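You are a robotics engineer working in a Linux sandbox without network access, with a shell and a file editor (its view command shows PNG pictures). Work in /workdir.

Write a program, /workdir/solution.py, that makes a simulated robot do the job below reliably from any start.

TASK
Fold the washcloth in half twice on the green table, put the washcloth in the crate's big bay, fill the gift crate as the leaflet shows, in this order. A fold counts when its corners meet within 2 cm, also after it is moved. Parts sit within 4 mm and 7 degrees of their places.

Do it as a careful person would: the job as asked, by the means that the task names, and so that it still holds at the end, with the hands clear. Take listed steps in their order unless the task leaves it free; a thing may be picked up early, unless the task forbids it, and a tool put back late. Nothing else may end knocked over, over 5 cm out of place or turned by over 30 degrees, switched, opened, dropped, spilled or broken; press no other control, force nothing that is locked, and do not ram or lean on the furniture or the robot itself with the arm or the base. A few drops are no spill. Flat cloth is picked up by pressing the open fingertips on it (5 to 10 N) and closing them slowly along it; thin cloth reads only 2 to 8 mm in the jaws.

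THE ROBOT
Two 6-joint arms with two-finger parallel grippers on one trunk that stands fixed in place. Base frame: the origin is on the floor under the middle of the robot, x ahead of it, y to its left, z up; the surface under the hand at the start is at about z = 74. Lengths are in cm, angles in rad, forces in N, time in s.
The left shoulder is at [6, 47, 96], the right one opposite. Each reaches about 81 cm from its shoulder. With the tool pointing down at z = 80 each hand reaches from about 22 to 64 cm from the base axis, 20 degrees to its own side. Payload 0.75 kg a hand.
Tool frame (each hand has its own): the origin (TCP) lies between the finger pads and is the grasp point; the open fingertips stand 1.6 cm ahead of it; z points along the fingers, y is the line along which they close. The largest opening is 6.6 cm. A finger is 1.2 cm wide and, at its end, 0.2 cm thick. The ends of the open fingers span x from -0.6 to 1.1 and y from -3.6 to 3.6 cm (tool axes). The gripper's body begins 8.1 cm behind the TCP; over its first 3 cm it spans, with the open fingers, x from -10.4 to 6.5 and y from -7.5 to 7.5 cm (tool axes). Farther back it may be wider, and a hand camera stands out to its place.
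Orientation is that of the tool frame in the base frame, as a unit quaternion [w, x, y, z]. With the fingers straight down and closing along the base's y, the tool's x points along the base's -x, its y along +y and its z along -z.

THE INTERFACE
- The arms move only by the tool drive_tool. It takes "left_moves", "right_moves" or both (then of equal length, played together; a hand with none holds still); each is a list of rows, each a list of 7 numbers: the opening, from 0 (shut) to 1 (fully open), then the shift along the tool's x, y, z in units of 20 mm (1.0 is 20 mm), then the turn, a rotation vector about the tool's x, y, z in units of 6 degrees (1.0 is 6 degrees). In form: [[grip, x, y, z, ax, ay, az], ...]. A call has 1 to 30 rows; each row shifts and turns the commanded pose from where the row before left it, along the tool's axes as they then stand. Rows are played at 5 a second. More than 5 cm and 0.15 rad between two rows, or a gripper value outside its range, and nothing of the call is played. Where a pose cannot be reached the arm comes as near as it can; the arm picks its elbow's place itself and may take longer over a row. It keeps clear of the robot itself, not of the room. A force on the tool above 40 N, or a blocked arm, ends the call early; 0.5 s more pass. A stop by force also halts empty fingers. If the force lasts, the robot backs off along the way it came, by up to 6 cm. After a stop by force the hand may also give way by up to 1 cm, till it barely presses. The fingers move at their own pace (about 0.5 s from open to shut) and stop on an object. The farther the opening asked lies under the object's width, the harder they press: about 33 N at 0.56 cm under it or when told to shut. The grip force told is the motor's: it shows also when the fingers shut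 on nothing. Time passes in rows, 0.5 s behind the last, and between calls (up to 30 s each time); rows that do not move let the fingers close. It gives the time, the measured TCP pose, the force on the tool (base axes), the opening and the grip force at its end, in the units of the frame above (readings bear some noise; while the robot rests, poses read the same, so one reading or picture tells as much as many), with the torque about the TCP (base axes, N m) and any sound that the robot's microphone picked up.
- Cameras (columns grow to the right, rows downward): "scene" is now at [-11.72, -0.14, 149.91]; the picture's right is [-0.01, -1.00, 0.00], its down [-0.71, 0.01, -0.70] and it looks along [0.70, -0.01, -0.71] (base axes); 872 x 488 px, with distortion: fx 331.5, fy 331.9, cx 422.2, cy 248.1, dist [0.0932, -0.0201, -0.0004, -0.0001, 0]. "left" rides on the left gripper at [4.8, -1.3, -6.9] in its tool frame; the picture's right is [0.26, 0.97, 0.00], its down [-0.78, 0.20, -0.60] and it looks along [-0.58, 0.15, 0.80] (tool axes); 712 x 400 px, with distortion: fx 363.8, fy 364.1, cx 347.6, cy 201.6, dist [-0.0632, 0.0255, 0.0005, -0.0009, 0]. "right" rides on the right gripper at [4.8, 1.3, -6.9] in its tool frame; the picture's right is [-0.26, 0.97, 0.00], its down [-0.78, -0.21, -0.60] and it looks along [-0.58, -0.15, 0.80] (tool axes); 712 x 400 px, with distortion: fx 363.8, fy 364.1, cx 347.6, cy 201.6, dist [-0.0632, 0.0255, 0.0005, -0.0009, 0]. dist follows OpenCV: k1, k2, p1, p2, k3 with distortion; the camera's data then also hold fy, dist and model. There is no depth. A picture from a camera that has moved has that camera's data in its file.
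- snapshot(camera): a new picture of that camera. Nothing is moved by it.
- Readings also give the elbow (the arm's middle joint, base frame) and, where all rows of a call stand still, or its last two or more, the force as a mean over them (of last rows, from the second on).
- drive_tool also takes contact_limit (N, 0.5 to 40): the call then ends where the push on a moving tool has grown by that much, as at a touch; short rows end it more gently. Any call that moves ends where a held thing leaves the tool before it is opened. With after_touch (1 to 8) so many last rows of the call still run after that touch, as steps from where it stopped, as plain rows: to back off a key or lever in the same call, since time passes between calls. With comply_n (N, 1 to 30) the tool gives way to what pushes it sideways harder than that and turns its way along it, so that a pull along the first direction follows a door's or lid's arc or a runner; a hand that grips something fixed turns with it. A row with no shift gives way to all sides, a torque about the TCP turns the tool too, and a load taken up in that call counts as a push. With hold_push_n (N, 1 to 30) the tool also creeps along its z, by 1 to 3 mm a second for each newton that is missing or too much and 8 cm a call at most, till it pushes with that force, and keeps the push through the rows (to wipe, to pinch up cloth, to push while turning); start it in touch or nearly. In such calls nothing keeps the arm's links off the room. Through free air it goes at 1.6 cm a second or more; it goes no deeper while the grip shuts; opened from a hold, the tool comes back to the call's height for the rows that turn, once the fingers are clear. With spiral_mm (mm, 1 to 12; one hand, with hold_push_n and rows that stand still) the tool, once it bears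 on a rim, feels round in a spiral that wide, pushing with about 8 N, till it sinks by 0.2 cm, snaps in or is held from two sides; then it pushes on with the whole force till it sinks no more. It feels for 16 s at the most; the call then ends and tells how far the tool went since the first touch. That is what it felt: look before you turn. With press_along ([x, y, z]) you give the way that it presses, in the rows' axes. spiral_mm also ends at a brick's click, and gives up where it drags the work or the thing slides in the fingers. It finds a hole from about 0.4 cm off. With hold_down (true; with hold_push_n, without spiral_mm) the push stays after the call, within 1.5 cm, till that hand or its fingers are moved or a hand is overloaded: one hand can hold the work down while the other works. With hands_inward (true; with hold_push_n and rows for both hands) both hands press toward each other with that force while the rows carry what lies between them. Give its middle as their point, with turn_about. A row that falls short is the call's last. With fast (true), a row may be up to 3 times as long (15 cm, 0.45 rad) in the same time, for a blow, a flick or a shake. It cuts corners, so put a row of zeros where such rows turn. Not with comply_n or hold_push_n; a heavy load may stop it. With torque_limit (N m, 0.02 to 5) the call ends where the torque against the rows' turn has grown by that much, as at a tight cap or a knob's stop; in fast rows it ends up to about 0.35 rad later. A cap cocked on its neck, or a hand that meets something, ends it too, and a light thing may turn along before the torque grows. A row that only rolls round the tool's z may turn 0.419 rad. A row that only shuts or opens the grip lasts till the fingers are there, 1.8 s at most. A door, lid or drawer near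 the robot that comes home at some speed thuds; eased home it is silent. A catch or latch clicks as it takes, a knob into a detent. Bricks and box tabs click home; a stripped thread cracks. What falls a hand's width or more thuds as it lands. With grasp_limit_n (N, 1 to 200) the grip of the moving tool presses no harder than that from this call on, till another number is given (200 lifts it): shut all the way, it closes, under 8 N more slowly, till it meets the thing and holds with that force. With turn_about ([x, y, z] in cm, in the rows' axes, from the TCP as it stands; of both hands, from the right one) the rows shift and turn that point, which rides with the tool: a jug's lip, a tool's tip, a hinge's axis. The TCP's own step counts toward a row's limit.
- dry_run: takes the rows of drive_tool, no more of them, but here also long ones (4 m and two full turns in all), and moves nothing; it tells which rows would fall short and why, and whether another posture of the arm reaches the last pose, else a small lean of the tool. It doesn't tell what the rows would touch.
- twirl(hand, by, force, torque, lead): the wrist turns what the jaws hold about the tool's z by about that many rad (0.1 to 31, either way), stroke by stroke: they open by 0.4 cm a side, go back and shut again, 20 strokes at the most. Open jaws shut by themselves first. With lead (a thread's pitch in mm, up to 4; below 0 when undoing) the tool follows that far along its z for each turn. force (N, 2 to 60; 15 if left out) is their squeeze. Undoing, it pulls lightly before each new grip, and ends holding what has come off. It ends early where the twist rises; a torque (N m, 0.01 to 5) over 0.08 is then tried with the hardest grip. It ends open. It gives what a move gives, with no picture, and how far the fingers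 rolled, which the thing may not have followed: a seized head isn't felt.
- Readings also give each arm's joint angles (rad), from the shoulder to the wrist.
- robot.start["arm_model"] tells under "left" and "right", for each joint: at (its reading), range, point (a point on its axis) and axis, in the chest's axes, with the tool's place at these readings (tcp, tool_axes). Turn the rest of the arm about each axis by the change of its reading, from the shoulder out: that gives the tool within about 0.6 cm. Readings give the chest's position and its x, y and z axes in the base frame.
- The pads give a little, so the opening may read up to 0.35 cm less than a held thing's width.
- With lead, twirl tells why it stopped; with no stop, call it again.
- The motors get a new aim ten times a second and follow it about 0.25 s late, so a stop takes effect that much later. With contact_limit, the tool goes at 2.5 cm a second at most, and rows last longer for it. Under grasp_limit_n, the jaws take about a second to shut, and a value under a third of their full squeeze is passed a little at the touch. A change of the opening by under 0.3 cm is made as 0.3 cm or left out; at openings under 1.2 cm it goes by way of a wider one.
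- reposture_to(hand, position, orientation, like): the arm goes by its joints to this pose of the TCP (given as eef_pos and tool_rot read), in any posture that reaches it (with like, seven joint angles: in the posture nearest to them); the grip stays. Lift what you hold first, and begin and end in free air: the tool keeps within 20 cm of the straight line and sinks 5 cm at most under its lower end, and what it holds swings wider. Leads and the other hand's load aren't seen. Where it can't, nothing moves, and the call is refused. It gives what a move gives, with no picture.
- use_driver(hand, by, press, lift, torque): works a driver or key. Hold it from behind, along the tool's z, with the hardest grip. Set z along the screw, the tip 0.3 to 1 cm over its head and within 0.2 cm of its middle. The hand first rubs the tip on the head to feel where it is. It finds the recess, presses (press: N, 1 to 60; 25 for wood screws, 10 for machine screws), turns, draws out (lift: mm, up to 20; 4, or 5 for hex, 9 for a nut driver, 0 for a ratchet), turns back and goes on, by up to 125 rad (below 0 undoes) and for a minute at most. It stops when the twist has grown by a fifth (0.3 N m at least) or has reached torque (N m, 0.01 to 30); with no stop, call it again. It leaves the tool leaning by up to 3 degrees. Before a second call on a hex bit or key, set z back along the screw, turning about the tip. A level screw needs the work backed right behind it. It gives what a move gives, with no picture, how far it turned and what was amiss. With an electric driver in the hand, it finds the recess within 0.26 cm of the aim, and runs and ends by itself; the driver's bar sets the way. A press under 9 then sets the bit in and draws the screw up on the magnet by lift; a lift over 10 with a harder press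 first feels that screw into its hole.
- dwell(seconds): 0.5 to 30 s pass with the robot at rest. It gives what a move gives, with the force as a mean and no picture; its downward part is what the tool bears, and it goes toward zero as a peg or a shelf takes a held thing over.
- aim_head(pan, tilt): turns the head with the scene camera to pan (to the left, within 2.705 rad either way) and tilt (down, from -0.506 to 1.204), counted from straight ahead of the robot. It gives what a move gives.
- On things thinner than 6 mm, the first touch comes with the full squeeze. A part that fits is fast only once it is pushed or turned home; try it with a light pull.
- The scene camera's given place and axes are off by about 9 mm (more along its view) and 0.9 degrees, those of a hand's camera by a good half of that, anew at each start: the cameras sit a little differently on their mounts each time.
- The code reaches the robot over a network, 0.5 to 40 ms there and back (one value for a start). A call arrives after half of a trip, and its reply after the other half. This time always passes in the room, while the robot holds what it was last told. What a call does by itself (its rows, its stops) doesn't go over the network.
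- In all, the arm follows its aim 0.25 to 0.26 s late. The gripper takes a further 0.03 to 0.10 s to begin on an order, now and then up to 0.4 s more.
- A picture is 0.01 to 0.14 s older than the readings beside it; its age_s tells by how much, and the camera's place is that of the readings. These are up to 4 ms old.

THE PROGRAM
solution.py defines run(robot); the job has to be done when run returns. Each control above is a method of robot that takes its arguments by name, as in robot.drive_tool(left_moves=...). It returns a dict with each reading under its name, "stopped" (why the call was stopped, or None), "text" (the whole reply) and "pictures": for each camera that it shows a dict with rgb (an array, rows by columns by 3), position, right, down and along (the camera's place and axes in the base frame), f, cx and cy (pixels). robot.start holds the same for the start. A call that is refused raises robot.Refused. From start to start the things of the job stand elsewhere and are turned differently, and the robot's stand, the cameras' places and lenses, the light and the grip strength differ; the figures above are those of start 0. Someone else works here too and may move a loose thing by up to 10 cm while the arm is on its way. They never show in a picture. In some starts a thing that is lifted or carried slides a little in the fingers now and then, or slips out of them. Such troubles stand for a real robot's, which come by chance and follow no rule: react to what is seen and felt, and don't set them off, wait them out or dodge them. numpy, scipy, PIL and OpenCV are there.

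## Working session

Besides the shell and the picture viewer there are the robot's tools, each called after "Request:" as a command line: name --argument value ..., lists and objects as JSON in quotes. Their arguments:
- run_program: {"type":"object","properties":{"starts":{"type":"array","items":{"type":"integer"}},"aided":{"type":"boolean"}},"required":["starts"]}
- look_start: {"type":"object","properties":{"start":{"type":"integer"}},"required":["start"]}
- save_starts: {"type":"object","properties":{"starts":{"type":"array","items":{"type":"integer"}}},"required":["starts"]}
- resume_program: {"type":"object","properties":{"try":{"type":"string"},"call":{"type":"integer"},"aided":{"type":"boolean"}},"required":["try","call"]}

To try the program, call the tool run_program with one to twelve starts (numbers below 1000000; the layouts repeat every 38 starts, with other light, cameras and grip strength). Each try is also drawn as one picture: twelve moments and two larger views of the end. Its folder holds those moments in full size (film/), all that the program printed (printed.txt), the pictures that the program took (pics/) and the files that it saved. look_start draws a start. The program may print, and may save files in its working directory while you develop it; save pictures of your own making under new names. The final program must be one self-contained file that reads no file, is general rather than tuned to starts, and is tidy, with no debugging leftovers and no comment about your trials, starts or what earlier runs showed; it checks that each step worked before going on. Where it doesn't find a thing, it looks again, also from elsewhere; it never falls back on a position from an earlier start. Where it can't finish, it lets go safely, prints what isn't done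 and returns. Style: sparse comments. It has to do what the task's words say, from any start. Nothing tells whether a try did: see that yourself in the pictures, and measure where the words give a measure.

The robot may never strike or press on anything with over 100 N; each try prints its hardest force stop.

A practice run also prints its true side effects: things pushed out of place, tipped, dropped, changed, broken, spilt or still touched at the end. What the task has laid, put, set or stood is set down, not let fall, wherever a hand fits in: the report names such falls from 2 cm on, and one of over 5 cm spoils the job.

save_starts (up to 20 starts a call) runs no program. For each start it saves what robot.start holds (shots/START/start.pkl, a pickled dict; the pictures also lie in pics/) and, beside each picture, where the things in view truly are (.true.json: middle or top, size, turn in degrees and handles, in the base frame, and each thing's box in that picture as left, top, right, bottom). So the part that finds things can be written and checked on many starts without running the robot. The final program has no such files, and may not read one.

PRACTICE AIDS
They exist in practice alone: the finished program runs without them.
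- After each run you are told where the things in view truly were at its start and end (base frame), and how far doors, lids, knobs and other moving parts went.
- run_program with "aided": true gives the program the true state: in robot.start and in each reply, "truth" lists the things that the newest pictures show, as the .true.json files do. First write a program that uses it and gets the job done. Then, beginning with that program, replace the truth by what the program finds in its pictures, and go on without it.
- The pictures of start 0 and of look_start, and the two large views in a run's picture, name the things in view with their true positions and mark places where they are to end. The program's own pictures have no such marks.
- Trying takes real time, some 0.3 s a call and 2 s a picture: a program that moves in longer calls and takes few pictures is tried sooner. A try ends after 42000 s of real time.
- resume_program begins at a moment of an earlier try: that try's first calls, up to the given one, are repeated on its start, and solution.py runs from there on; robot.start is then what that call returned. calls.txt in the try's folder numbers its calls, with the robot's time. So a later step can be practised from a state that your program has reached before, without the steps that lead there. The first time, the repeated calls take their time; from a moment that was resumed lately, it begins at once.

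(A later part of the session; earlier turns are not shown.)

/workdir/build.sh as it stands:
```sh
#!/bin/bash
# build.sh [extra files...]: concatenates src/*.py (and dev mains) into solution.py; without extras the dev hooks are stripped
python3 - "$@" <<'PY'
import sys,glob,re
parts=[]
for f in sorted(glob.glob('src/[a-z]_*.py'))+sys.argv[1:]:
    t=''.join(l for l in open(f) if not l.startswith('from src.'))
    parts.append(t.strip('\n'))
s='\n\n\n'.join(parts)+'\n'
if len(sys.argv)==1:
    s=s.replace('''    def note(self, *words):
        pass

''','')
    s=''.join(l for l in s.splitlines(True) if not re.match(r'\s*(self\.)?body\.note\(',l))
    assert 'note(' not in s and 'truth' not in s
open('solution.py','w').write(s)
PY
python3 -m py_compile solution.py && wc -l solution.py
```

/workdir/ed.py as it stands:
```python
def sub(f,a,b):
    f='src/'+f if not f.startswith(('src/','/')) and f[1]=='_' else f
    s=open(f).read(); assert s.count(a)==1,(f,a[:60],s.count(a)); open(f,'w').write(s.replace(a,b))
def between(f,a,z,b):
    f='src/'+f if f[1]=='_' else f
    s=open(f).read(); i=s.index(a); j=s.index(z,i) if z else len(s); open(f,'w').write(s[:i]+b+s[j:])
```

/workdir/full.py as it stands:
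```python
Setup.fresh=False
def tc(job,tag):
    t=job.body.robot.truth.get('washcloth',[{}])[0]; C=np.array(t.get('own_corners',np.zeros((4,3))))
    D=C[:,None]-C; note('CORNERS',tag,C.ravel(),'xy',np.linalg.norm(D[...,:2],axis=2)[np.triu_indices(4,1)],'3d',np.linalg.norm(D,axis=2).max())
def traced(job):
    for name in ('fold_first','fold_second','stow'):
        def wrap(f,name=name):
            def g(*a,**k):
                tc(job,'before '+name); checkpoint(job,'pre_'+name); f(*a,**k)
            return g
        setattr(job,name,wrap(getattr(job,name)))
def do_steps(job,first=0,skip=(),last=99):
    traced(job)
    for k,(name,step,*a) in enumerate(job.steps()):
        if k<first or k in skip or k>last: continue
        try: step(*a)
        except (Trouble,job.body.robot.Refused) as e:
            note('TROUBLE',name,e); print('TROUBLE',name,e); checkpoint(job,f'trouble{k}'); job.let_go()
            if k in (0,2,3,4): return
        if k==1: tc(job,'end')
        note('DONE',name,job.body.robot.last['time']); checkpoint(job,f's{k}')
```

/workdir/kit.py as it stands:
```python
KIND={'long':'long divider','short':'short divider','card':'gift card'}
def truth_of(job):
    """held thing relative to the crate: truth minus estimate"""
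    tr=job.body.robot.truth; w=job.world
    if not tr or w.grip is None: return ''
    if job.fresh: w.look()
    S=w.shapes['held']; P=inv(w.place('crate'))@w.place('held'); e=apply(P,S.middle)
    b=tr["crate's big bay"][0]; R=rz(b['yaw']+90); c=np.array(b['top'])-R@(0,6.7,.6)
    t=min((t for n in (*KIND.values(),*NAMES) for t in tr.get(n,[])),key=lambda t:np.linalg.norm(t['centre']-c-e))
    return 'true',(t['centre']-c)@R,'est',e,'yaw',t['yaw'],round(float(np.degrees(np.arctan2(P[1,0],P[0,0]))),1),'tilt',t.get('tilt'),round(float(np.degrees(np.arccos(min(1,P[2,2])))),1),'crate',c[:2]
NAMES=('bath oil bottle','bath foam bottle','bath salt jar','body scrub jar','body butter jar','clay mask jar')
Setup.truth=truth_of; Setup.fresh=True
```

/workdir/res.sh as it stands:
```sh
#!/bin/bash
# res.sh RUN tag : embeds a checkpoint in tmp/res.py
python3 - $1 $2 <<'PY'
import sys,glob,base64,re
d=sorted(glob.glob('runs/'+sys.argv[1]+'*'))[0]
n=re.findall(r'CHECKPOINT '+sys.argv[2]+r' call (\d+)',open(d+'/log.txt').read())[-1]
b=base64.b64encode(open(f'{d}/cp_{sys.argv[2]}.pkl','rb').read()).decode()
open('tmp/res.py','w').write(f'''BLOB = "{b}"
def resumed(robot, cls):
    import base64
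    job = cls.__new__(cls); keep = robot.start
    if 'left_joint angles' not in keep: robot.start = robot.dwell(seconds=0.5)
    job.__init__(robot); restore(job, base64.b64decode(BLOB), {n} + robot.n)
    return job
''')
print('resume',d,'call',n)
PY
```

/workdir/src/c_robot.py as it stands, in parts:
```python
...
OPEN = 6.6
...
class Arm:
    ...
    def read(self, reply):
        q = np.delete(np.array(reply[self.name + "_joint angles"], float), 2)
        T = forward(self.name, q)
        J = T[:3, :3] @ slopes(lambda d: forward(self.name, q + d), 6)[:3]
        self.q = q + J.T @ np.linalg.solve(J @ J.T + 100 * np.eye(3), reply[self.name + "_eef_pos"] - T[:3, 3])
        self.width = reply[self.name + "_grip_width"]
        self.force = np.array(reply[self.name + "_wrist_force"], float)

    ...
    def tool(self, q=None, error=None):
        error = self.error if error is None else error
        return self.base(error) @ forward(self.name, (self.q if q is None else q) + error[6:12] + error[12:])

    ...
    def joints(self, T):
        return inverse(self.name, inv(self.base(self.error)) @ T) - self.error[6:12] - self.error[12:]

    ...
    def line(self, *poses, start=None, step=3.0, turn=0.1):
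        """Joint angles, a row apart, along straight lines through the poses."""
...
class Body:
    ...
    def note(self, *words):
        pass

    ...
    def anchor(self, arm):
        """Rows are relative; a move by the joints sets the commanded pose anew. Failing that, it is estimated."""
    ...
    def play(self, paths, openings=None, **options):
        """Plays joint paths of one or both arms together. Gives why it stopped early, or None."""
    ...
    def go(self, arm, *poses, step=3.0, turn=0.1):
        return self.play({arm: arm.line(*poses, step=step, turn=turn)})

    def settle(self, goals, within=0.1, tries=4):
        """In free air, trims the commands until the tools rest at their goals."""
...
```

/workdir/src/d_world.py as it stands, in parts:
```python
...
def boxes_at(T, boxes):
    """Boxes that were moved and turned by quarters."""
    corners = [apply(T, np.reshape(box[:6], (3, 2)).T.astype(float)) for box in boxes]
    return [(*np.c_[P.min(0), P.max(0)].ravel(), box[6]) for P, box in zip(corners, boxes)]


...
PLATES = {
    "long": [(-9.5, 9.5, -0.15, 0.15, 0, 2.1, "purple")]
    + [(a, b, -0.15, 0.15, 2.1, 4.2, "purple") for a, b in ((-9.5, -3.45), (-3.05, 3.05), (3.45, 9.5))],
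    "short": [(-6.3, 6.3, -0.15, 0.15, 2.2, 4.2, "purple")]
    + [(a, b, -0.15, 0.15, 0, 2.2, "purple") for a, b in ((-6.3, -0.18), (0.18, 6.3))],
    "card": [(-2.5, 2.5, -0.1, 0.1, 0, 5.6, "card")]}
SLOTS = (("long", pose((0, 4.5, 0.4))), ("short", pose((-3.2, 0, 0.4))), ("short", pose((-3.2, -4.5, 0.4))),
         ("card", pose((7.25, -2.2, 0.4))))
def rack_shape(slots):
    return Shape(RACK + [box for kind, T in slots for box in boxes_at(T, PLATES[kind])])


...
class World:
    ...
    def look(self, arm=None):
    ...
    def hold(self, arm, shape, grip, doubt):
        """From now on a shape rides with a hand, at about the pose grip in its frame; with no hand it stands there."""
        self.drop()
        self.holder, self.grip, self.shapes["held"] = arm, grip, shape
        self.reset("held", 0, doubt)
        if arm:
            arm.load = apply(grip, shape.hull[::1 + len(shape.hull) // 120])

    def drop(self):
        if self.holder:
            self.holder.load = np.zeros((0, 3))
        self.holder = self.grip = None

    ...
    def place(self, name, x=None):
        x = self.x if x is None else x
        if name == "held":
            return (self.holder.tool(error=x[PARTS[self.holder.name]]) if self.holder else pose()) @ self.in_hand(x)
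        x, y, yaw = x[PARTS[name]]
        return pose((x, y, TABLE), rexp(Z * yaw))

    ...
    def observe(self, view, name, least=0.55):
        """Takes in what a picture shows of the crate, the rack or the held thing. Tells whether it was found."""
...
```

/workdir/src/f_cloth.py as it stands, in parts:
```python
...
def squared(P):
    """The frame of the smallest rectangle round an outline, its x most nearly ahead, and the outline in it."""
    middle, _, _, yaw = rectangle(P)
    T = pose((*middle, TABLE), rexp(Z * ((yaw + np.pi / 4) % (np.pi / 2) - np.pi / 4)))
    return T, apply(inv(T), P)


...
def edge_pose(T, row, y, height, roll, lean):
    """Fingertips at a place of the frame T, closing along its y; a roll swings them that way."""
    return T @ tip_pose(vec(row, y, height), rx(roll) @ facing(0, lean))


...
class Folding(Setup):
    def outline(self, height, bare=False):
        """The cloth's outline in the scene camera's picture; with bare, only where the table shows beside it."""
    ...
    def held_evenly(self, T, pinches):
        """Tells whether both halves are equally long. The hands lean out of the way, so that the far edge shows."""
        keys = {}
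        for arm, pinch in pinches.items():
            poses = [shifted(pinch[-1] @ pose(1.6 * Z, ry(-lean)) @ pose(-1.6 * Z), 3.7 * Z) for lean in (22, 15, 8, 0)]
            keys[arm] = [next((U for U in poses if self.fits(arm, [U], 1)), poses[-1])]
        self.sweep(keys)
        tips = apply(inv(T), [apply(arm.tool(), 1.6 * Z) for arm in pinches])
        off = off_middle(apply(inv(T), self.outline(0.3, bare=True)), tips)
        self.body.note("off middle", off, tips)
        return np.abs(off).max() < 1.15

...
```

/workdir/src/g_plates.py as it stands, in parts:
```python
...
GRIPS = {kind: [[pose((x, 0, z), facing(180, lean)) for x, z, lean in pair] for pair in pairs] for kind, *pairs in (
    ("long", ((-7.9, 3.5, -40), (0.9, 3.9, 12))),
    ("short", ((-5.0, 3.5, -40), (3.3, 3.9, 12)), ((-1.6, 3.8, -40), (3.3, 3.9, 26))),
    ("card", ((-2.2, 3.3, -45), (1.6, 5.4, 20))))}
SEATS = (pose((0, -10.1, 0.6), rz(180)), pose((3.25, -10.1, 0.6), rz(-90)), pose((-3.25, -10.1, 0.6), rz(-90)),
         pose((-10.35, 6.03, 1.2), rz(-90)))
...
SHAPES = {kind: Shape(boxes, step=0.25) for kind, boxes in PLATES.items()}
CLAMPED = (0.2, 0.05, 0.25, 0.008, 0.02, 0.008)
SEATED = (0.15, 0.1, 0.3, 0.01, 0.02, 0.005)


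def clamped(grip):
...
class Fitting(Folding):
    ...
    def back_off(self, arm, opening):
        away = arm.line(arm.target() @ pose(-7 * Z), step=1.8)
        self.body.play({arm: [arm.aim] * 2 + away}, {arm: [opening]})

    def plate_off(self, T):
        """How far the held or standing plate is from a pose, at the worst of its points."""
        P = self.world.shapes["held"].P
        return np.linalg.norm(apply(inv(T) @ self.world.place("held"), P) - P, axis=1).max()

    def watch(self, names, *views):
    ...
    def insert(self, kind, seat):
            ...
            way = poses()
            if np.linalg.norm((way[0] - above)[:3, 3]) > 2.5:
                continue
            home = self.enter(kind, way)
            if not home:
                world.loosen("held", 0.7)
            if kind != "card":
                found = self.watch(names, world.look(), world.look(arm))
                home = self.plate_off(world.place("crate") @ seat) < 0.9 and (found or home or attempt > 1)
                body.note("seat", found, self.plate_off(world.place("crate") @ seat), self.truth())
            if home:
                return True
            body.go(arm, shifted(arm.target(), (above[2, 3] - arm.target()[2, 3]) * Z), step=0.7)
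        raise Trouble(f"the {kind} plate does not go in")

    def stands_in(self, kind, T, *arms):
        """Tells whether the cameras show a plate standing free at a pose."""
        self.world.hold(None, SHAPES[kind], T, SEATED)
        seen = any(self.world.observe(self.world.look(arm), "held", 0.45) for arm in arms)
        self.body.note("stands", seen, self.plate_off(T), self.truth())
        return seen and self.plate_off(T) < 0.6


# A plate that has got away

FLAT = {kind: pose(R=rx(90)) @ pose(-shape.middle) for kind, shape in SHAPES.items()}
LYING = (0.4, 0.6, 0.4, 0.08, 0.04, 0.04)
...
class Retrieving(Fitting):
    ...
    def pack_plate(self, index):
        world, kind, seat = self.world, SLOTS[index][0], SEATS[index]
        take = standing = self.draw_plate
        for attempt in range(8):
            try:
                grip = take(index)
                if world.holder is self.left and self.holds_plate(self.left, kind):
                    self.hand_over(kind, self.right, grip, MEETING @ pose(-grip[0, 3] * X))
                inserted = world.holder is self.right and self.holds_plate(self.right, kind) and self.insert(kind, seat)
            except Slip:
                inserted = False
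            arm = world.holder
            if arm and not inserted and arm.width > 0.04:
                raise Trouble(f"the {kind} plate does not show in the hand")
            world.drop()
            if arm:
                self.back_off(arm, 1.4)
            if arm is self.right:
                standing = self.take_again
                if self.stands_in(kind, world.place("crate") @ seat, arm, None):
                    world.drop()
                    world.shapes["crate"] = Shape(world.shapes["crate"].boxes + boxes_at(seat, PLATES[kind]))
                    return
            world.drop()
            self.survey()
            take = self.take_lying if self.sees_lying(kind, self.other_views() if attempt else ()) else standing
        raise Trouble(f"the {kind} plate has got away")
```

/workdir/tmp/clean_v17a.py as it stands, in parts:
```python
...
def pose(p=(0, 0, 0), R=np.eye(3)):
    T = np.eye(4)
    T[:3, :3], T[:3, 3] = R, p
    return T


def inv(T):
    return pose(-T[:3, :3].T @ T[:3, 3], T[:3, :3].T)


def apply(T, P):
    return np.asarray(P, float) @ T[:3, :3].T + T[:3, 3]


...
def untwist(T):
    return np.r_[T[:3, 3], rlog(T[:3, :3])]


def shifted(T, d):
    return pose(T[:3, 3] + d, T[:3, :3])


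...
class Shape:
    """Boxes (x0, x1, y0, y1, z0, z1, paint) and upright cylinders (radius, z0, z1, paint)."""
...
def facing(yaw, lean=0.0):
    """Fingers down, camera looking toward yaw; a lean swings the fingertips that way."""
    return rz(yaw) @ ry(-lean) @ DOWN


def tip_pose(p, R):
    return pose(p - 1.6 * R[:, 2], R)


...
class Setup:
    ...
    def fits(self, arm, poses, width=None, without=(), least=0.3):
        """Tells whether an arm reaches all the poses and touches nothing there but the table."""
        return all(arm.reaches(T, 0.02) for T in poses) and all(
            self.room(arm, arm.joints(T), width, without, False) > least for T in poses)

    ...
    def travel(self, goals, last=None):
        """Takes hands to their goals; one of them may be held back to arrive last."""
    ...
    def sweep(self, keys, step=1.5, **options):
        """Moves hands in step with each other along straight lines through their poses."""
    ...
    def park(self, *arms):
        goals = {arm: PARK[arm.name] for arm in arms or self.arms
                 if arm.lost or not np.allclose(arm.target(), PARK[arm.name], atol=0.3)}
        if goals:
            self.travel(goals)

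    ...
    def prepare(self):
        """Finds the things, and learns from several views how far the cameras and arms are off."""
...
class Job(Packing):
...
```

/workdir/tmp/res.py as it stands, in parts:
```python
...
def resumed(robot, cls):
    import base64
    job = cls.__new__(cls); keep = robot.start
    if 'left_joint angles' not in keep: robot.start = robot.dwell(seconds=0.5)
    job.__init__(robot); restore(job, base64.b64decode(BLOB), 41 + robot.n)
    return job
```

```bash
cd /workdir && cp -r src tmp/src_ctx18 && cat ed.py && cat > tmp/e.py <<'EOF'
from ed import *
sub('g_plates.py','''    def plate_off(self, T):
        """How far the held or standing plate is from a pose, at the worst of its points."""
        P = self.world.shapes["held"].P
        return np.linalg.norm(apply(inv(T) @ self.world.place("held"), P) - P, axis=1).max()
''','''    def plate_off(self, T, weights=1):
        """How far the held or standing plate is from a pose, at the worst of its points."""
        P = self.world.shapes["held"].P
        return np.linalg.norm((apply(inv(T) @ self.world.place("held"), P) - P) * weights, axis=1).max()
''')
sub('g_plates.py','''                home = self.plate_off(world.place("crate") @ seat) < 0.9 and (found or home or attempt > 1)
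''','''                home = self.plate_off(world.place("crate") @ seat, ENGAGED) < 0.9 and (found or home or attempt > 1)
''')
sub('g_plates.py','''SEATED = (0.15, 0.1, 0.3, 0.01, 0.02, 0.005)
''','''SEATED = (0.15, 0.1, 0.3, 0.01, 0.02, 0.005)
ENGAGED = (1, 1, 0.5)
''')
between('g_plates.py','''    def stands_in(self, kind, T, *arms):''','''

# A plate that has got away''','''    def press_home(self, T):
        """Pushes a divider down by its top edge, with a fingertip on either side of its middle."""
        body, arm = self.body, self.right
        poses = (T @ tip_pose(4.2 * Z, facing(yaw, lean)) @ pose(-0.25 * X)
                 for lean in (0, 8, -8, 16, -16) for yaw in (90, -90))
        press = next((U for U in poses if self.fits(arm, [U @ pose(-d * Z) for d in (1, 5)], 4.5, least=0.1)), None)
        if press is not None:
            arm.opening = 4.5
            self.travel({arm: press @ pose(-5 * Z)})
            body.go(arm, press @ pose(-2 * Z), step=1.0)
            body.settle({arm: press @ pose(-2 * Z)}, 0.15, 2)
            body.play({arm: arm.line(press, step=0.3) + [arm.joints(press)] * 3}, hold_push_n=18)
            body.note("pressed", untwist(inv(press) @ arm.tool()), arm.force, self.truth())
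            self.back_off(arm, 4.5)
            arm.lost = True

    def stands_in(self, kind, seat):
        """Tells whether the cameras show a plate standing in its seat; a divider that stands high is pressed home."""
        world = self.world
        for again in (kind != "card", kind != "card", False):
            T = world.place("crate") @ seat
            world.hold(None, SHAPES[kind], T, SEATED)
            seen = any(world.observe(world.look(arm), "held", 0.45) for arm in (self.right, None))
            self.body.note("stands", seen, self.plate_off(T), self.truth())
            if not (again and seen and self.plate_off(T) > 0.3 and self.plate_off(T, ENGAGED) < 0.9):
                return seen and self.plate_off(T) < 0.6
            self.press_home(T)
''')
sub('g_plates.py','''self.stands_in(kind, world.place("crate") @ seat, arm, None)''','''self.stands_in(kind, seat)''')
sub('f_cloth.py','''return np.abs(off).max() < 1.15''','''return np.abs(off - 0.18).max() < 0.55''')
EOF
python3 -c "exec(open('tmp/e.py').read())"; sed -n '/def press_home/,/^FLAT/p' src/g_plates.py | tail -22; sed -n 125,142p runs/103_start368711/calls.txt | cut -c1-170; grep -n "def match_shape" -A45 src/b_vision.py
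```

```text
def sub(f,a,b):
    f='src/'+f if not f.startswith(('src/','/')) and f[1]=='_' else f
    s=open(f).read(); assert s.count(a)==1,(f,a[:60],s.count(a)); open(f,'w').write(s.replace(a,b))
def between(f,a,z,b):
    f='src/'+f if f[1]=='_' else f
    s=open(f).read(); i=s.index(a); j=s.index(z,i) if z else len(s); open(f,'w').write(s[:i]+b+s[j:])
            body.settle({arm: press @ pose(-2 * Z)}, 0.15, 2)
            body.play({arm: arm.line(press, step=0.3) + [arm.joints(press)] * 3}, hold_push_n=18)
            body.note("pressed", untwist(inv(press) @ arm.tool()), arm.force, self.truth())
            self.back_off(arm, 4.5)
            arm.lost = True

    def stands_in(self, kind, seat):
        """Tells whether the cameras show a plate standing in its seat; a divider that stands high is pressed home."""
        world = self.world
        for again in (kind != "card", kind != "card", False):
            T = world.place("crate") @ seat
            world.hold(None, SHAPES[kind], T, SEATED)
            seen = any(world.observe(world.look(arm), "held", 0.45) for arm in (self.right, None))
            self.body.note("stands", seen, self.plate_off(T), self.truth())
            if not (again and seen and self.plate_off(T) > 0.3 and self.plate_off(T, ENGAGED) < 0.9):
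                return seen and self.plate_off(T) < 0.6
            self.press_home(T)


# A plate that has got away

FLAT = {kind: pose(R=rx(90)) @ pose(-shape.middle) for kind, shape in SHAPES.items()}
125 189.6 s drive_tool
126 191.5 s drive_tool
127 196.0 s drive_tool
128 196.0 s snapshot
129 196.2 s snapshot
130 197.7 s drive_tool
131 198.4 s drive_tool
132 199.1 s drive_tool
133 199.8 s drive_tool
134 200.6 s drive_tool
135 205.1 s drive_tool
136 207.3 s drive_tool
137 207.3 s snapshot
138 207.4 s snapshot
139 210.1 s drive_tool
140 210.9 s reposture_to
141 211.6 s drive_tool
142 211.6 s snapshot
304:def match_shape(view, shape, T, expected, cov, others=(), reach=8):
305-    """Fits a shape that stands at T and is expected, with doubt cov, at a pose in the camera."""
306-    def edges(M):
307-        return visible_edges(view, T @ inv(M), shape, T, others)
308-
309-    first = edges(expected)
310-    if len(first[0]) < 12:
311-        return expected, np.zeros((6, 6)), 0.0
312-    best = fit_edges(view, expected, first, cov, (reach, 0.6 * reach, 3, 2, 2))
313-    if best[2] < 0.8:
314-        for M in search_edges(view, expected, first, cov):
315-            best = max(best, fit_edges(view, M, edges(M), cov, expected=expected), key=lambda fit: fit[2])
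316-    M, (P, D, step, width) = best[0], edges(best[0])
317-    if shape.tubes:
318-        # Round things mirror and shade, so the colour steps are taken as they come.
319-        uv, n = image_normals(view, apply(M, P), D @ M[:3, :3].T)
320-        soft, n = cv2.blur(view.img, (3, 3)), 2.5 * n * width[:, None]
321-        step = 90 * unit(view.sample(uv + n, soft) - view.sample(uv - n, soft) + 1e-3)
322-    return fit_edges(view, M, (P, D, step, width), cov, (3, 2, 2), expected)
```

```bash
cd /workdir && cat > m47.py <<'EOF'
@guarded
def run(robot):
    robot.start=robot.drive_tool(right_moves=[[0.21,0,0,0,0,0,0]]*2+[[0.21,0,0,-0.9,0,0,0]]*4)
    job=Job(robot); w=job.world; w.shapes['rack']=rack_shape(SLOTS[2:]); Setup.fresh=True
    w.shapes['crate']=Shape(w.shapes['crate'].boxes+boxes_at(SEATS[0],PLATES['long']))
    job.right.opening=OPEN
    job.prepare(); job.park()
    T=w.place('crate')@SEATS[1]
    job.right.opening=1.4
    job.travel({job.right:T@GRIPS['short'][0][1]@pose(-7*Z)})
    note('RESULT',job.stands_in('short',SEATS[1]))
    job.park()
EOF
./build.sh spy.py kit.py full.py m47.py
```

```text
2478 solution.py
```

Request:
resume_program --try "103_start368711" --call 136 --aided true

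```text
start 368711: the program ran to its end; ended at 252 s after 27 calls; force stops 0; side effects: none; picture: runs/107_start368711/film.png
truly, at the start (base frame, cm): washcloth middle [39.1, -0.1, 74.4], its own corners [[24.8, 15.2, 74.3], [23.7, -14.2, 74.3], [52.9, -15.1, 74.4], [54.6, 13.8, 74.3]], 99% lying open; green table top [65.5, -8.0, 74.0], turned -90.0 degrees; crate's big bay top [38.3, -28.3, 74.6], turned -90.0 degrees; long divider middle [44.1, 36.7, 76.5], turned -89.0 degrees; short divider middle [39.5, 39.8, 76.5], turned -89.0 degrees; short divider middle [35.0, 39.8, 76.5], turned -89.0 degrees; gift card middle [37.5, 29.4, 77.2], turned -89.0 degrees; bath oil bottle middle [66.5, -39.5, 78.9], turned 171.0 degrees; bath foam bottle middle [57.2, -18.6, 78.9], turned -148.0 degrees; bath salt jar middle [54.0, -51.8, 77.7], turned -37.0 degrees; body scrub jar middle [58.2, -41.3, 77.7], turned -171.0 degrees; body butter jar middle [57.2, -31.4, 77.2], turned 154.0 degrees; clay mask jar middle [66.5, -27.9, 77.2], turned -107.0 degrees; gift crate middle [38.0, -35.0, 76.6], turned -90.0 degrees; divider rack middle [39.6, 36.6, 74.7], turned -89.0 degrees
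truly, at the end (base frame, cm): washcloth middle [40.5, -26.1, 76.0], its own corners [[47.4, -19.7, 74.9], [46.5, -19.3, 76.6], [47.3, -19.0, 76.0], [47.4, -19.1, 75.5]], 24% lying open; green table top [65.5, -8.0, 74.0], turned -90.0 degrees; crate's big bay top [38.3, -28.3, 74.6], turned -90.0 degrees; long divider middle [38.4, -45.1, 76.7], turned -180.0 degrees; short divider middle [41.6, -45.0, 76.7], turned -90.0 degrees; short divider middle [34.8, 39.7, 76.5], turned -89.0 degrees; gift card middle [37.4, 29.4, 77.2], turned -89.0 degrees; bath oil bottle middle [66.5, -39.5, 78.9], turned 171.0 degrees; bath foam bottle middle [57.2, -18.6, 78.9], turned -148.0 degrees; bath salt jar middle [54.0, -51.8, 77.7], turned -37.0 degrees; body scrub jar middle [58.2, -41.3, 77.7], turned -171.0 degrees; body butter jar middle [57.2, -31.4, 77.2], turned 154.0 degrees; clay mask jar middle [66.5, -27.9, 77.2], turned -107.0 degrees; gift crate middle [38.0, -35.0, 76.6], turned -90.0 degrees; divider rack middle [39.4, 36.6, 74.7], turned -89.0 degrees
```

```bash
cd /workdir && grep -E "stands|pressed|RESULT|STOPPED|Trace|Error" runs/107_*/log.txt | cut -c1-240
```

```text
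026 stands True 0.06 (true [  3.3 -10.    2.7] est [  3.14 -10.13   2.65] yaw -90.00 -90.00 tilt 0 0.00 crate [ 38.3 -35. ])
026 RESULT True
```

```bash
cd /workdir && cat > m47.py <<'EOF'
@guarded
def run(robot):
    robot.start=robot.drive_tool(right_moves=[[0.21,0,0,0,0,0,0]]*2+[[0.21,0,0,-0.9,0,0,0]]*4)
    job=Job(robot); w=job.world; w.shapes['rack']=rack_shape(SLOTS[2:]); Setup.fresh=True
    job.right.opening=OPEN
    job.prepare(); job.park()
    for kind,seat in (('long',SEATS[0]),('short',SEATS[1])):
        T=w.place('crate')@seat
        w.hold(None,SHAPES[kind],T,SEATED)
        job.press_home(T)
        note('RESULT',job.stands_in(kind,seat))
        w.drop(); w.shapes['crate']=Shape(w.shapes['crate'].boxes+boxes_at(seat,PLATES[kind]))
    job.park()
EOF
./build.sh spy.py kit.py full.py m47.py
```

```text
2479 solution.py
```

Request:
resume_program --try "103_start368711" --call 136 --aided true

```text
start 368711: the program ran to its end; ended at 264 s after 41 calls; force stops 2, the hardest at 58 N; side effects: none; picture: runs/108_start368711/film.png
truly, at the start (base frame, cm): washcloth middle [39.1, -0.1, 74.4], its own corners [[24.8, 15.2, 74.3], [23.7, -14.2, 74.3], [52.9, -15.1, 74.4], [54.6, 13.8, 74.3]], 99% lying open; green table top [65.5, -8.0, 74.0], turned -90.0 degrees; crate's big bay top [38.3, -28.3, 74.6], turned -90.0 degrees; long divider middle [44.1, 36.7, 76.5], turned -89.0 degrees; short divider middle [39.5, 39.8, 76.5], turned -89.0 degrees; short divider middle [35.0, 39.8, 76.5], turned -89.0 degrees; gift card middle [37.5, 29.4, 77.2], turned -89.0 degrees; bath oil bottle middle [66.5, -39.5, 78.9], turned 171.0 degrees; bath foam bottle middle [57.2, -18.6, 78.9], turned -148.0 degrees; bath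 salt jar middle [54.0, -51.8, 77.7], turned -37.0 degrees; body scrub jar middle [58.2, -41.3, 77.7], turned -171.0 degrees; body butter jar middle [57.2, -31.4, 77.2], turned 154.0 degrees; clay mask jar middle [66.5, -27.9, 77.2], turned -107.0 degrees; gift crate middle [38.0, -35.0, 76.6], turned -90.0 degrees; divider rack middle [39.6, 36.6, 74.7], turned -89.0 degrees
truly, at the end (base frame, cm): washcloth middle [40.5, -26.1, 76.0], its own corners [[47.4, -19.7, 74.9], [46.5, -19.3, 76.6], [47.3, -19.0, 76.0], [47.4, -19.1, 75.5]], 24% lying open; green table top [65.5, -8.0, 74.0], turned -90.0 degrees; crate's big bay top [38.3, -28.3, 74.6], turned -90.0 degrees; long divider middle [38.5, -45.1, 76.7], turned -180.0 degrees; short divider middle [41.7, -45.0, 76.7], turned -90.0 degrees; short divider middle [34.8, 39.7, 76.5], turned -89.0 degrees; gift card middle [37.4, 29.4, 77.2], turned -89.0 degrees; bath oil bottle middle [66.5, -39.5, 78.9], turned 171.0 degrees; bath foam bottle middle [57.2, -18.6, 78.9], turned -148.0 degrees; bath salt jar middle [54.0, -51.8, 77.7], turned -37.0 degrees; body scrub jar middle [58.2, -41.3, 77.7], turned -171.0 degrees; body butter jar middle [57.2, -31.4, 77.2], turned 154.0 degrees; clay mask jar middle [66.5, -27.9, 77.2], turned -107.0 degrees; gift crate middle [38.1, -35.0, 76.6], turned -90.0 degrees; divider rack middle [39.4, 36.6, 74.7], turned -89.0 degrees
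```

```bash
cd /workdir && grep -E "stands|pressed|RESULT|STOPPED|Trace|Error" runs/108_*/log.txt | cut -c1-260
```

```text
026 STOPPED drive_tool stopped in row 5 (right hand): the force on the tool passed its limit at 58 N (the readings are from after the stop); the commanded pose is now the measured one
027 pressed [ 0.11  0.15 -0.09 -0.01  0.    0.01] [-0.5  0.8  5.1] (true [  0.1 -10.1   2.7] est [  0.  -10.1   2.7] yaw -180.00 180.00 tilt 0 0.00 crate [ 38.3 -35. ])
030 stands True 0.25 (true [  0.1 -10.1   2.7] est [  0.06 -10.02   2.83] yaw -180.00 -179.90 tilt 0 0.70 crate [ 38.3 -35. ])
030 RESULT True
035 STOPPED drive_tool stopped in row 6 (right hand): the force on the tool passed its limit at 50 N (the readings are from after the stop); the commanded pose is now the measured one
036 pressed [-0.18 -0.   -0.03  0.   -0.01 -0.  ] [-1.5  1.5  4.9] (true [  3.4 -10.    2.7] est [  3.25 -10.1    2.7 ] yaw -90.00 -90.00 tilt 1 0.00 crate [ 38.3 -35. ])
039 stands True 0.08 (true [  3.4 -10.    2.7] est [  3.24 -10.01   2.73] yaw -90.00 -89.90 tilt 0 0.20 crate [ 38.3 -35. ])
039 RESULT True
```

```bash
cd /workdir && cat > tmp/e.py <<'EOF'
from ed import *
sub('g_plates.py','''            body.play({arm: arm.line(press, step=0.3) + [arm.joints(press)] * 3}, hold_push_n=18)
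''','''            body.play({arm: arm.line(press, step=0.2)}, contact_limit=12)
            body.play({arm: [arm.aim] * 7}, hold_push_n=14)
''')
EOF
python3 -c "exec(open('tmp/e.py').read())"; ./build.sh spy.py kit.py full.py m47.py
```

```text
2480 solution.py
```

Request:
resume_program --try "103_start368711" --call 136 --aided true

```text
start 368711: the program ran to its end; ended at 270 s after 44 calls; force stops 0; side effects: none; picture: runs/109_start368711/film.png
truly, at the start (base frame, cm): washcloth middle [39.1, -0.1, 74.4], its own corners [[24.8, 15.2, 74.3], [23.7, -14.2, 74.3], [52.9, -15.1, 74.4], [54.6, 13.8, 74.3]], 99% lying open; green table top [65.5, -8.0, 74.0], turned -90.0 degrees; crate's big bay top [38.3, -28.3, 74.6], turned -90.0 degrees; long divider middle [44.1, 36.7, 76.5], turned -89.0 degrees; short divider middle [39.5, 39.8, 76.5], turned -89.0 degrees; short divider middle [35.0, 39.8, 76.5], turned -89.0 degrees; gift card middle [37.5, 29.4, 77.2], turned -89.0 degrees; bath oil bottle middle [66.5, -39.5, 78.9], turned 171.0 degrees; bath foam bottle middle [57.2, -18.6, 78.9], turned -148.0 degrees; bath salt jar middle [54.0, -51.8, 77.7], turned -37.0 degrees; body scrub jar middle [58.2, -41.3, 77.7], turned -171.0 degrees; body butter jar middle [57.2, -31.4, 77.2], turned 154.0 degrees; clay mask jar middle [66.5, -27.9, 77.2], turned -107.0 degrees; gift crate middle [38.0, -35.0, 76.6], turned -90.0 degrees; divider rack middle [39.6, 36.6, 74.7], turned -89.0 degrees
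truly, at the end (base frame, cm): washcloth middle [40.5, -26.1, 76.0], its own corners [[47.4, -19.7, 74.9], [46.5, -19.3, 76.6], [47.3, -19.0, 76.0], [47.4, -19.1, 75.5]], 24% lying open; green table top [65.5, -8.0, 74.0], turned -90.0 degrees; crate's big bay top [38.3, -28.3, 74.6], turned -90.0 degrees; long divider middle [38.4, -45.1, 76.7], turned -180.0 degrees; short divider middle [41.7, -45.0, 76.7], turned -89.0 degrees; short divider middle [34.8, 39.7, 76.5], turned -89.0 degrees; gift card middle [37.4, 29.4, 77.2], turned -89.0 degrees; bath oil bottle middle [66.5, -39.5, 78.9], turned 171.0 degrees; bath foam bottle middle [57.2, -18.6, 78.9], turned -148.0 degrees; bath salt jar middle [54.0, -51.8, 77.7], turned -37.0 degrees; body scrub jar middle [58.2, -41.3, 77.7], turned -171.0 degrees; body butter jar middle [57.2, -31.4, 77.2], turned 154.0 degrees; clay mask jar middle [66.5, -27.9, 77.2], turned -107.0 degrees; gift crate middle [38.1, -35.0, 76.6], turned -90.0 degrees; divider rack middle [39.4, 36.6, 74.7], turned -89.0 degrees
```

```bash
cd /workdir && grep -E "stands|pressed|RESULT|STOPPED|Trace|Error" runs/109_*/log.txt | cut -c1-260
```

```text
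028 pressed [ 0.14 -0.03 -0.08 -0.    0.01  0.  ] [-4.  -0.7 12.3] (true [  0.1 -10.1   2.7] est [  0.  -10.1   2.7] yaw -180.00 180.00 tilt 0 0.00 crate [ 38.3 -35. ])
031 stands True 0.20 (true [  0.1 -10.1   2.7] est [  0.01 -10.02   2.79] yaw -180.00 -179.90 tilt 0 0.60 crate [ 38.3 -35. ])
031 RESULT True
039 pressed [-0.27  0.09 -0.03 -0.   -0.01  0.01] [-1.4  0.3 10.6] (true [  3.4 -10.    2.7] est [  3.25 -10.1    2.7 ] yaw -89.00 -90.00 tilt 1 0.00 crate [ 38.3 -35. ])
042 stands True 0.10 (true [  3.4 -10.    2.7] est [  3.23 -10.     2.73] yaw -89.00 -89.90 tilt 0 0.30 crate [ 38.3 -35. ])
042 RESULT True
```

```bash
cd /workdir && ./res.sh 102_start67 pre_fold_second && cat > lab3.py <<'EOF'
def strip_rel(job,tag,T,look=True):
    if look: job.world.look()
    C=apply(inv(T),np.array(job.body.robot.truth['washcloth'][0]['own_corners']))
    L,R=C[C[:,1]>0],C[C[:,1]<0]; L,R=L[np.argsort(L[:,2])],R[np.argsort(R[:,2])]
    note('STRIP',tag,'left bottom',L[0],'up',L[1]-L[0],'right bottom',R[0],'up',R[1]-R[0])
def stroke(self,T,Q,row,inset,d,push,opening=3.0,height=1.0,lean=10):
    body=self.body; near=Q[:,0].min(); P={}
    for arm in self.arms:
        y=(Q[:,1].max()-inset) if arm is self.left else (Q[:,1].min()+inset)
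        P[arm]=[edge_pose(T,near+row-x,y,height,0,lean) for x in np.arange(0,d+.01,.25)]
        arm.opening=opening; note('fits',self.fits(arm,P[arm],opening))
    above={a:shifted(P[a][0],3*Z) for a in P}; self.travel(above); body.settle(above,.2)
    self.sweep({a:P[a][:1] for a in P},.8)
    if push: body.play({a:[a.aim]*4 for a in P},hold_push_n=push)
    strip_rel(self,'down',T); note([(apply(inv(T)@a.tool(),1.6*Z),a.force) for a in P])
    body.play({a:[a.joints(U) for U in P[a][1:]] for a in P},**({'hold_push_n':push} if push else {}))
    strip_rel(self,'stroked',T); note([(apply(inv(T)@a.tool(),1.6*Z),a.force) for a in P])
    self.sweep({a:[shifted(P[a][-1],4*Z)] for a in P},1.2)
    for a in P: body.anchor(a)
    strip_rel(self,'up',T)
EOF
cat > m48.py <<'EOF'
@guarded
def run(robot):
    job=resumed(robot,Job)
    T,Q=squared(job.outline(.8)); strip_rel(job,'start',T,False)
    stroke(job,T,Q,5,4,1.0,2)
    stroke(job,T,Q,5,4,1.5,0,height=0.8)
EOF
./build.sh spy.py tmp/res.py kit.py full.py lab3.py m48.py
```

```text
resume runs/102_start67 call 42
2504 solution.py
```

Request:
resume_program --try "102_start67" --call 42 --aided true

```text
start 67: the program ran to its end; ended at 90 s after 25 calls; force stops 0; side effects: none; picture: runs/110_start67/film.png
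truly, at the start (base frame, cm): washcloth middle [50.2, 6.2, 74.4], its own corners [[35.3, 21.0, 74.3], [35.3, -8.4, 74.3], [64.5, -8.3, 74.4], [65.1, 20.7, 74.3]], 99% lying open; green table top [65.5, -3.0, 74.0], turned -90.0 degrees; crate's big bay top [38.3, -23.3, 74.6], turned -90.0 degrees; long divider middle [42.2, 33.0, 76.5], turned -122.0 degrees; short divider middle [40.1, 38.1, 76.5], turned -122.0 degrees; short divider middle [36.3, 40.5, 76.5], turned -122.0 degrees; gift card middle [32.7, 30.5, 77.2], turned -122.0 degrees; bath oil bottle middle [72.3, -37.7, 78.9], turned -147.0 degrees; bath foam bottle middle [71.1, -29.5, 78.9], turned -14.0 degrees; bath salt jar middle [65.2, -18.4, 77.7], turned 125.0 degrees; body scrub jar middle [64.7, -46.7, 77.7], turned -64.0 degrees; body butter jar middle [56.4, -16.6, 77.2], turned -49.0 degrees; clay mask jar middle [56.2, -28.7, 77.2], turned -105.0 degrees; divider rack middle [38.4, 35.4, 74.7], turned -122.0 degrees; lane divider middle [61.0, -80.5, 76.9], turned -90.0 degrees; lane divider middle [61.0, -85.5, 76.9], turned -90.0 degrees
truly, at the end (base frame, cm): washcloth middle [36.7, 6.8, 74.6], its own corners [[42.9, 21.3, 74.3], [43.1, -8.6, 74.4], [43.7, -7.6, 74.9], [43.7, 22.2, 74.8]], 53% lying open; green table top [65.5, -3.0, 74.0], turned -90.0 degrees; crate's big bay top [38.3, -23.3, 74.6], turned -90.0 degrees; long divider middle [42.2, 33.0, 76.5], turned -122.0 degrees; short divider middle [40.1, 38.1, 76.5], turned -122.0 degrees; short divider middle [36.3, 40.5, 76.5], turned -122.0 degrees; gift card middle [32.7, 30.5, 77.2], turned -122.0 degrees; bath oil bottle middle [72.3, -37.7, 78.9], turned -147.0 degrees; bath foam bottle middle [71.1, -29.5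, 78.9], turned -14.0 degrees; bath salt jar middle [65.2, -18.4, 77.7], turned 125.0 degrees; body scrub jar middle [64.7, -46.7, 77.7], turned -64.0 degrees; body butter jar middle [56.4, -16.6, 77.2], turned -49.0 degrees; clay mask jar middle [56.2, -28.7, 77.2], turned -105.0 degrees; divider rack middle [38.4, 35.4, 74.7], turned -122.0 degrees; gift crate middle [38.0, -30.0, 76.6], turned -90.0 degrees
```

```bash
cd /workdir && cut -c1-220 runs/110_*/log.txt
```

```text
043 STRIP start left bottom [ 5.96 14.42  0.3 ] up [1.01 0.79 0.5 ] right bottom [  5.77 -15.38   0.4 ] up [0.51 1.   0.5 ]
043 fits True
043 fits True
050 STRIP down left bottom [ 5.96 14.42  0.3 ] up [1.01 0.79 0.5 ] right bottom [  5.77 -15.38   0.4 ] up [0.51 1.   0.5 ]
050 (([-2.74 11.16  0.89] [ 0.1 -0.3  3.1]) ([ -2.81 -11.22   0.83] [-0.9 -0.4  4.1]))
052 STRIP stroked left bottom [ 5.76 14.42  0.3 ] up [1.01 0.89 0.5 ] right bottom [  5.77 -15.38   0.4 ] up [0.51 1.   0.5 ]
052 (([-2.94 11.19  0.75] [ 4.6 -2.5  4.4]) ([ -2.84 -11.21   0.75] [3.6 3.1 4.1]))
056 STRIP up left bottom [ 5.47 14.52  0.3 ] up [0.91 0.89 0.5 ] right bottom [  5.37 -15.38   0.4 ] up [0.51 1.   0.5 ]
056 fits True
056 fits True
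061 STRIP down left bottom [ 5.47 14.52  0.3 ] up [0.91 0.89 0.5 ] right bottom [  5.37 -15.38   0.4 ] up [0.51 1.   0.5 ]
061 (([-2.69 11.23  0.96] [ 1.1 -0.5  1.7]) ([ -2.62 -11.27   0.95] [ 0.1 -1.3  3.6]))
063 STRIP stroked left bottom [ 4.27 14.54  0.3 ] up [0.91 0.89 0.5 ] right bottom [  4.17 -15.37   0.4 ] up [0.61 0.99 0.5 ]
063 (([-3.94 11.28  0.84] [ 3.7 -2.9  0.7]) ([ -3.82 -11.38   0.86] [ 3.   3.6 -0.3]))
067 STRIP up left bottom [ 4.27 14.54  0.3 ] up [0.81 0.89 0.5 ] right bottom [  4.17 -15.37   0.4 ] up [0.61 0.99 0.5 ]
```

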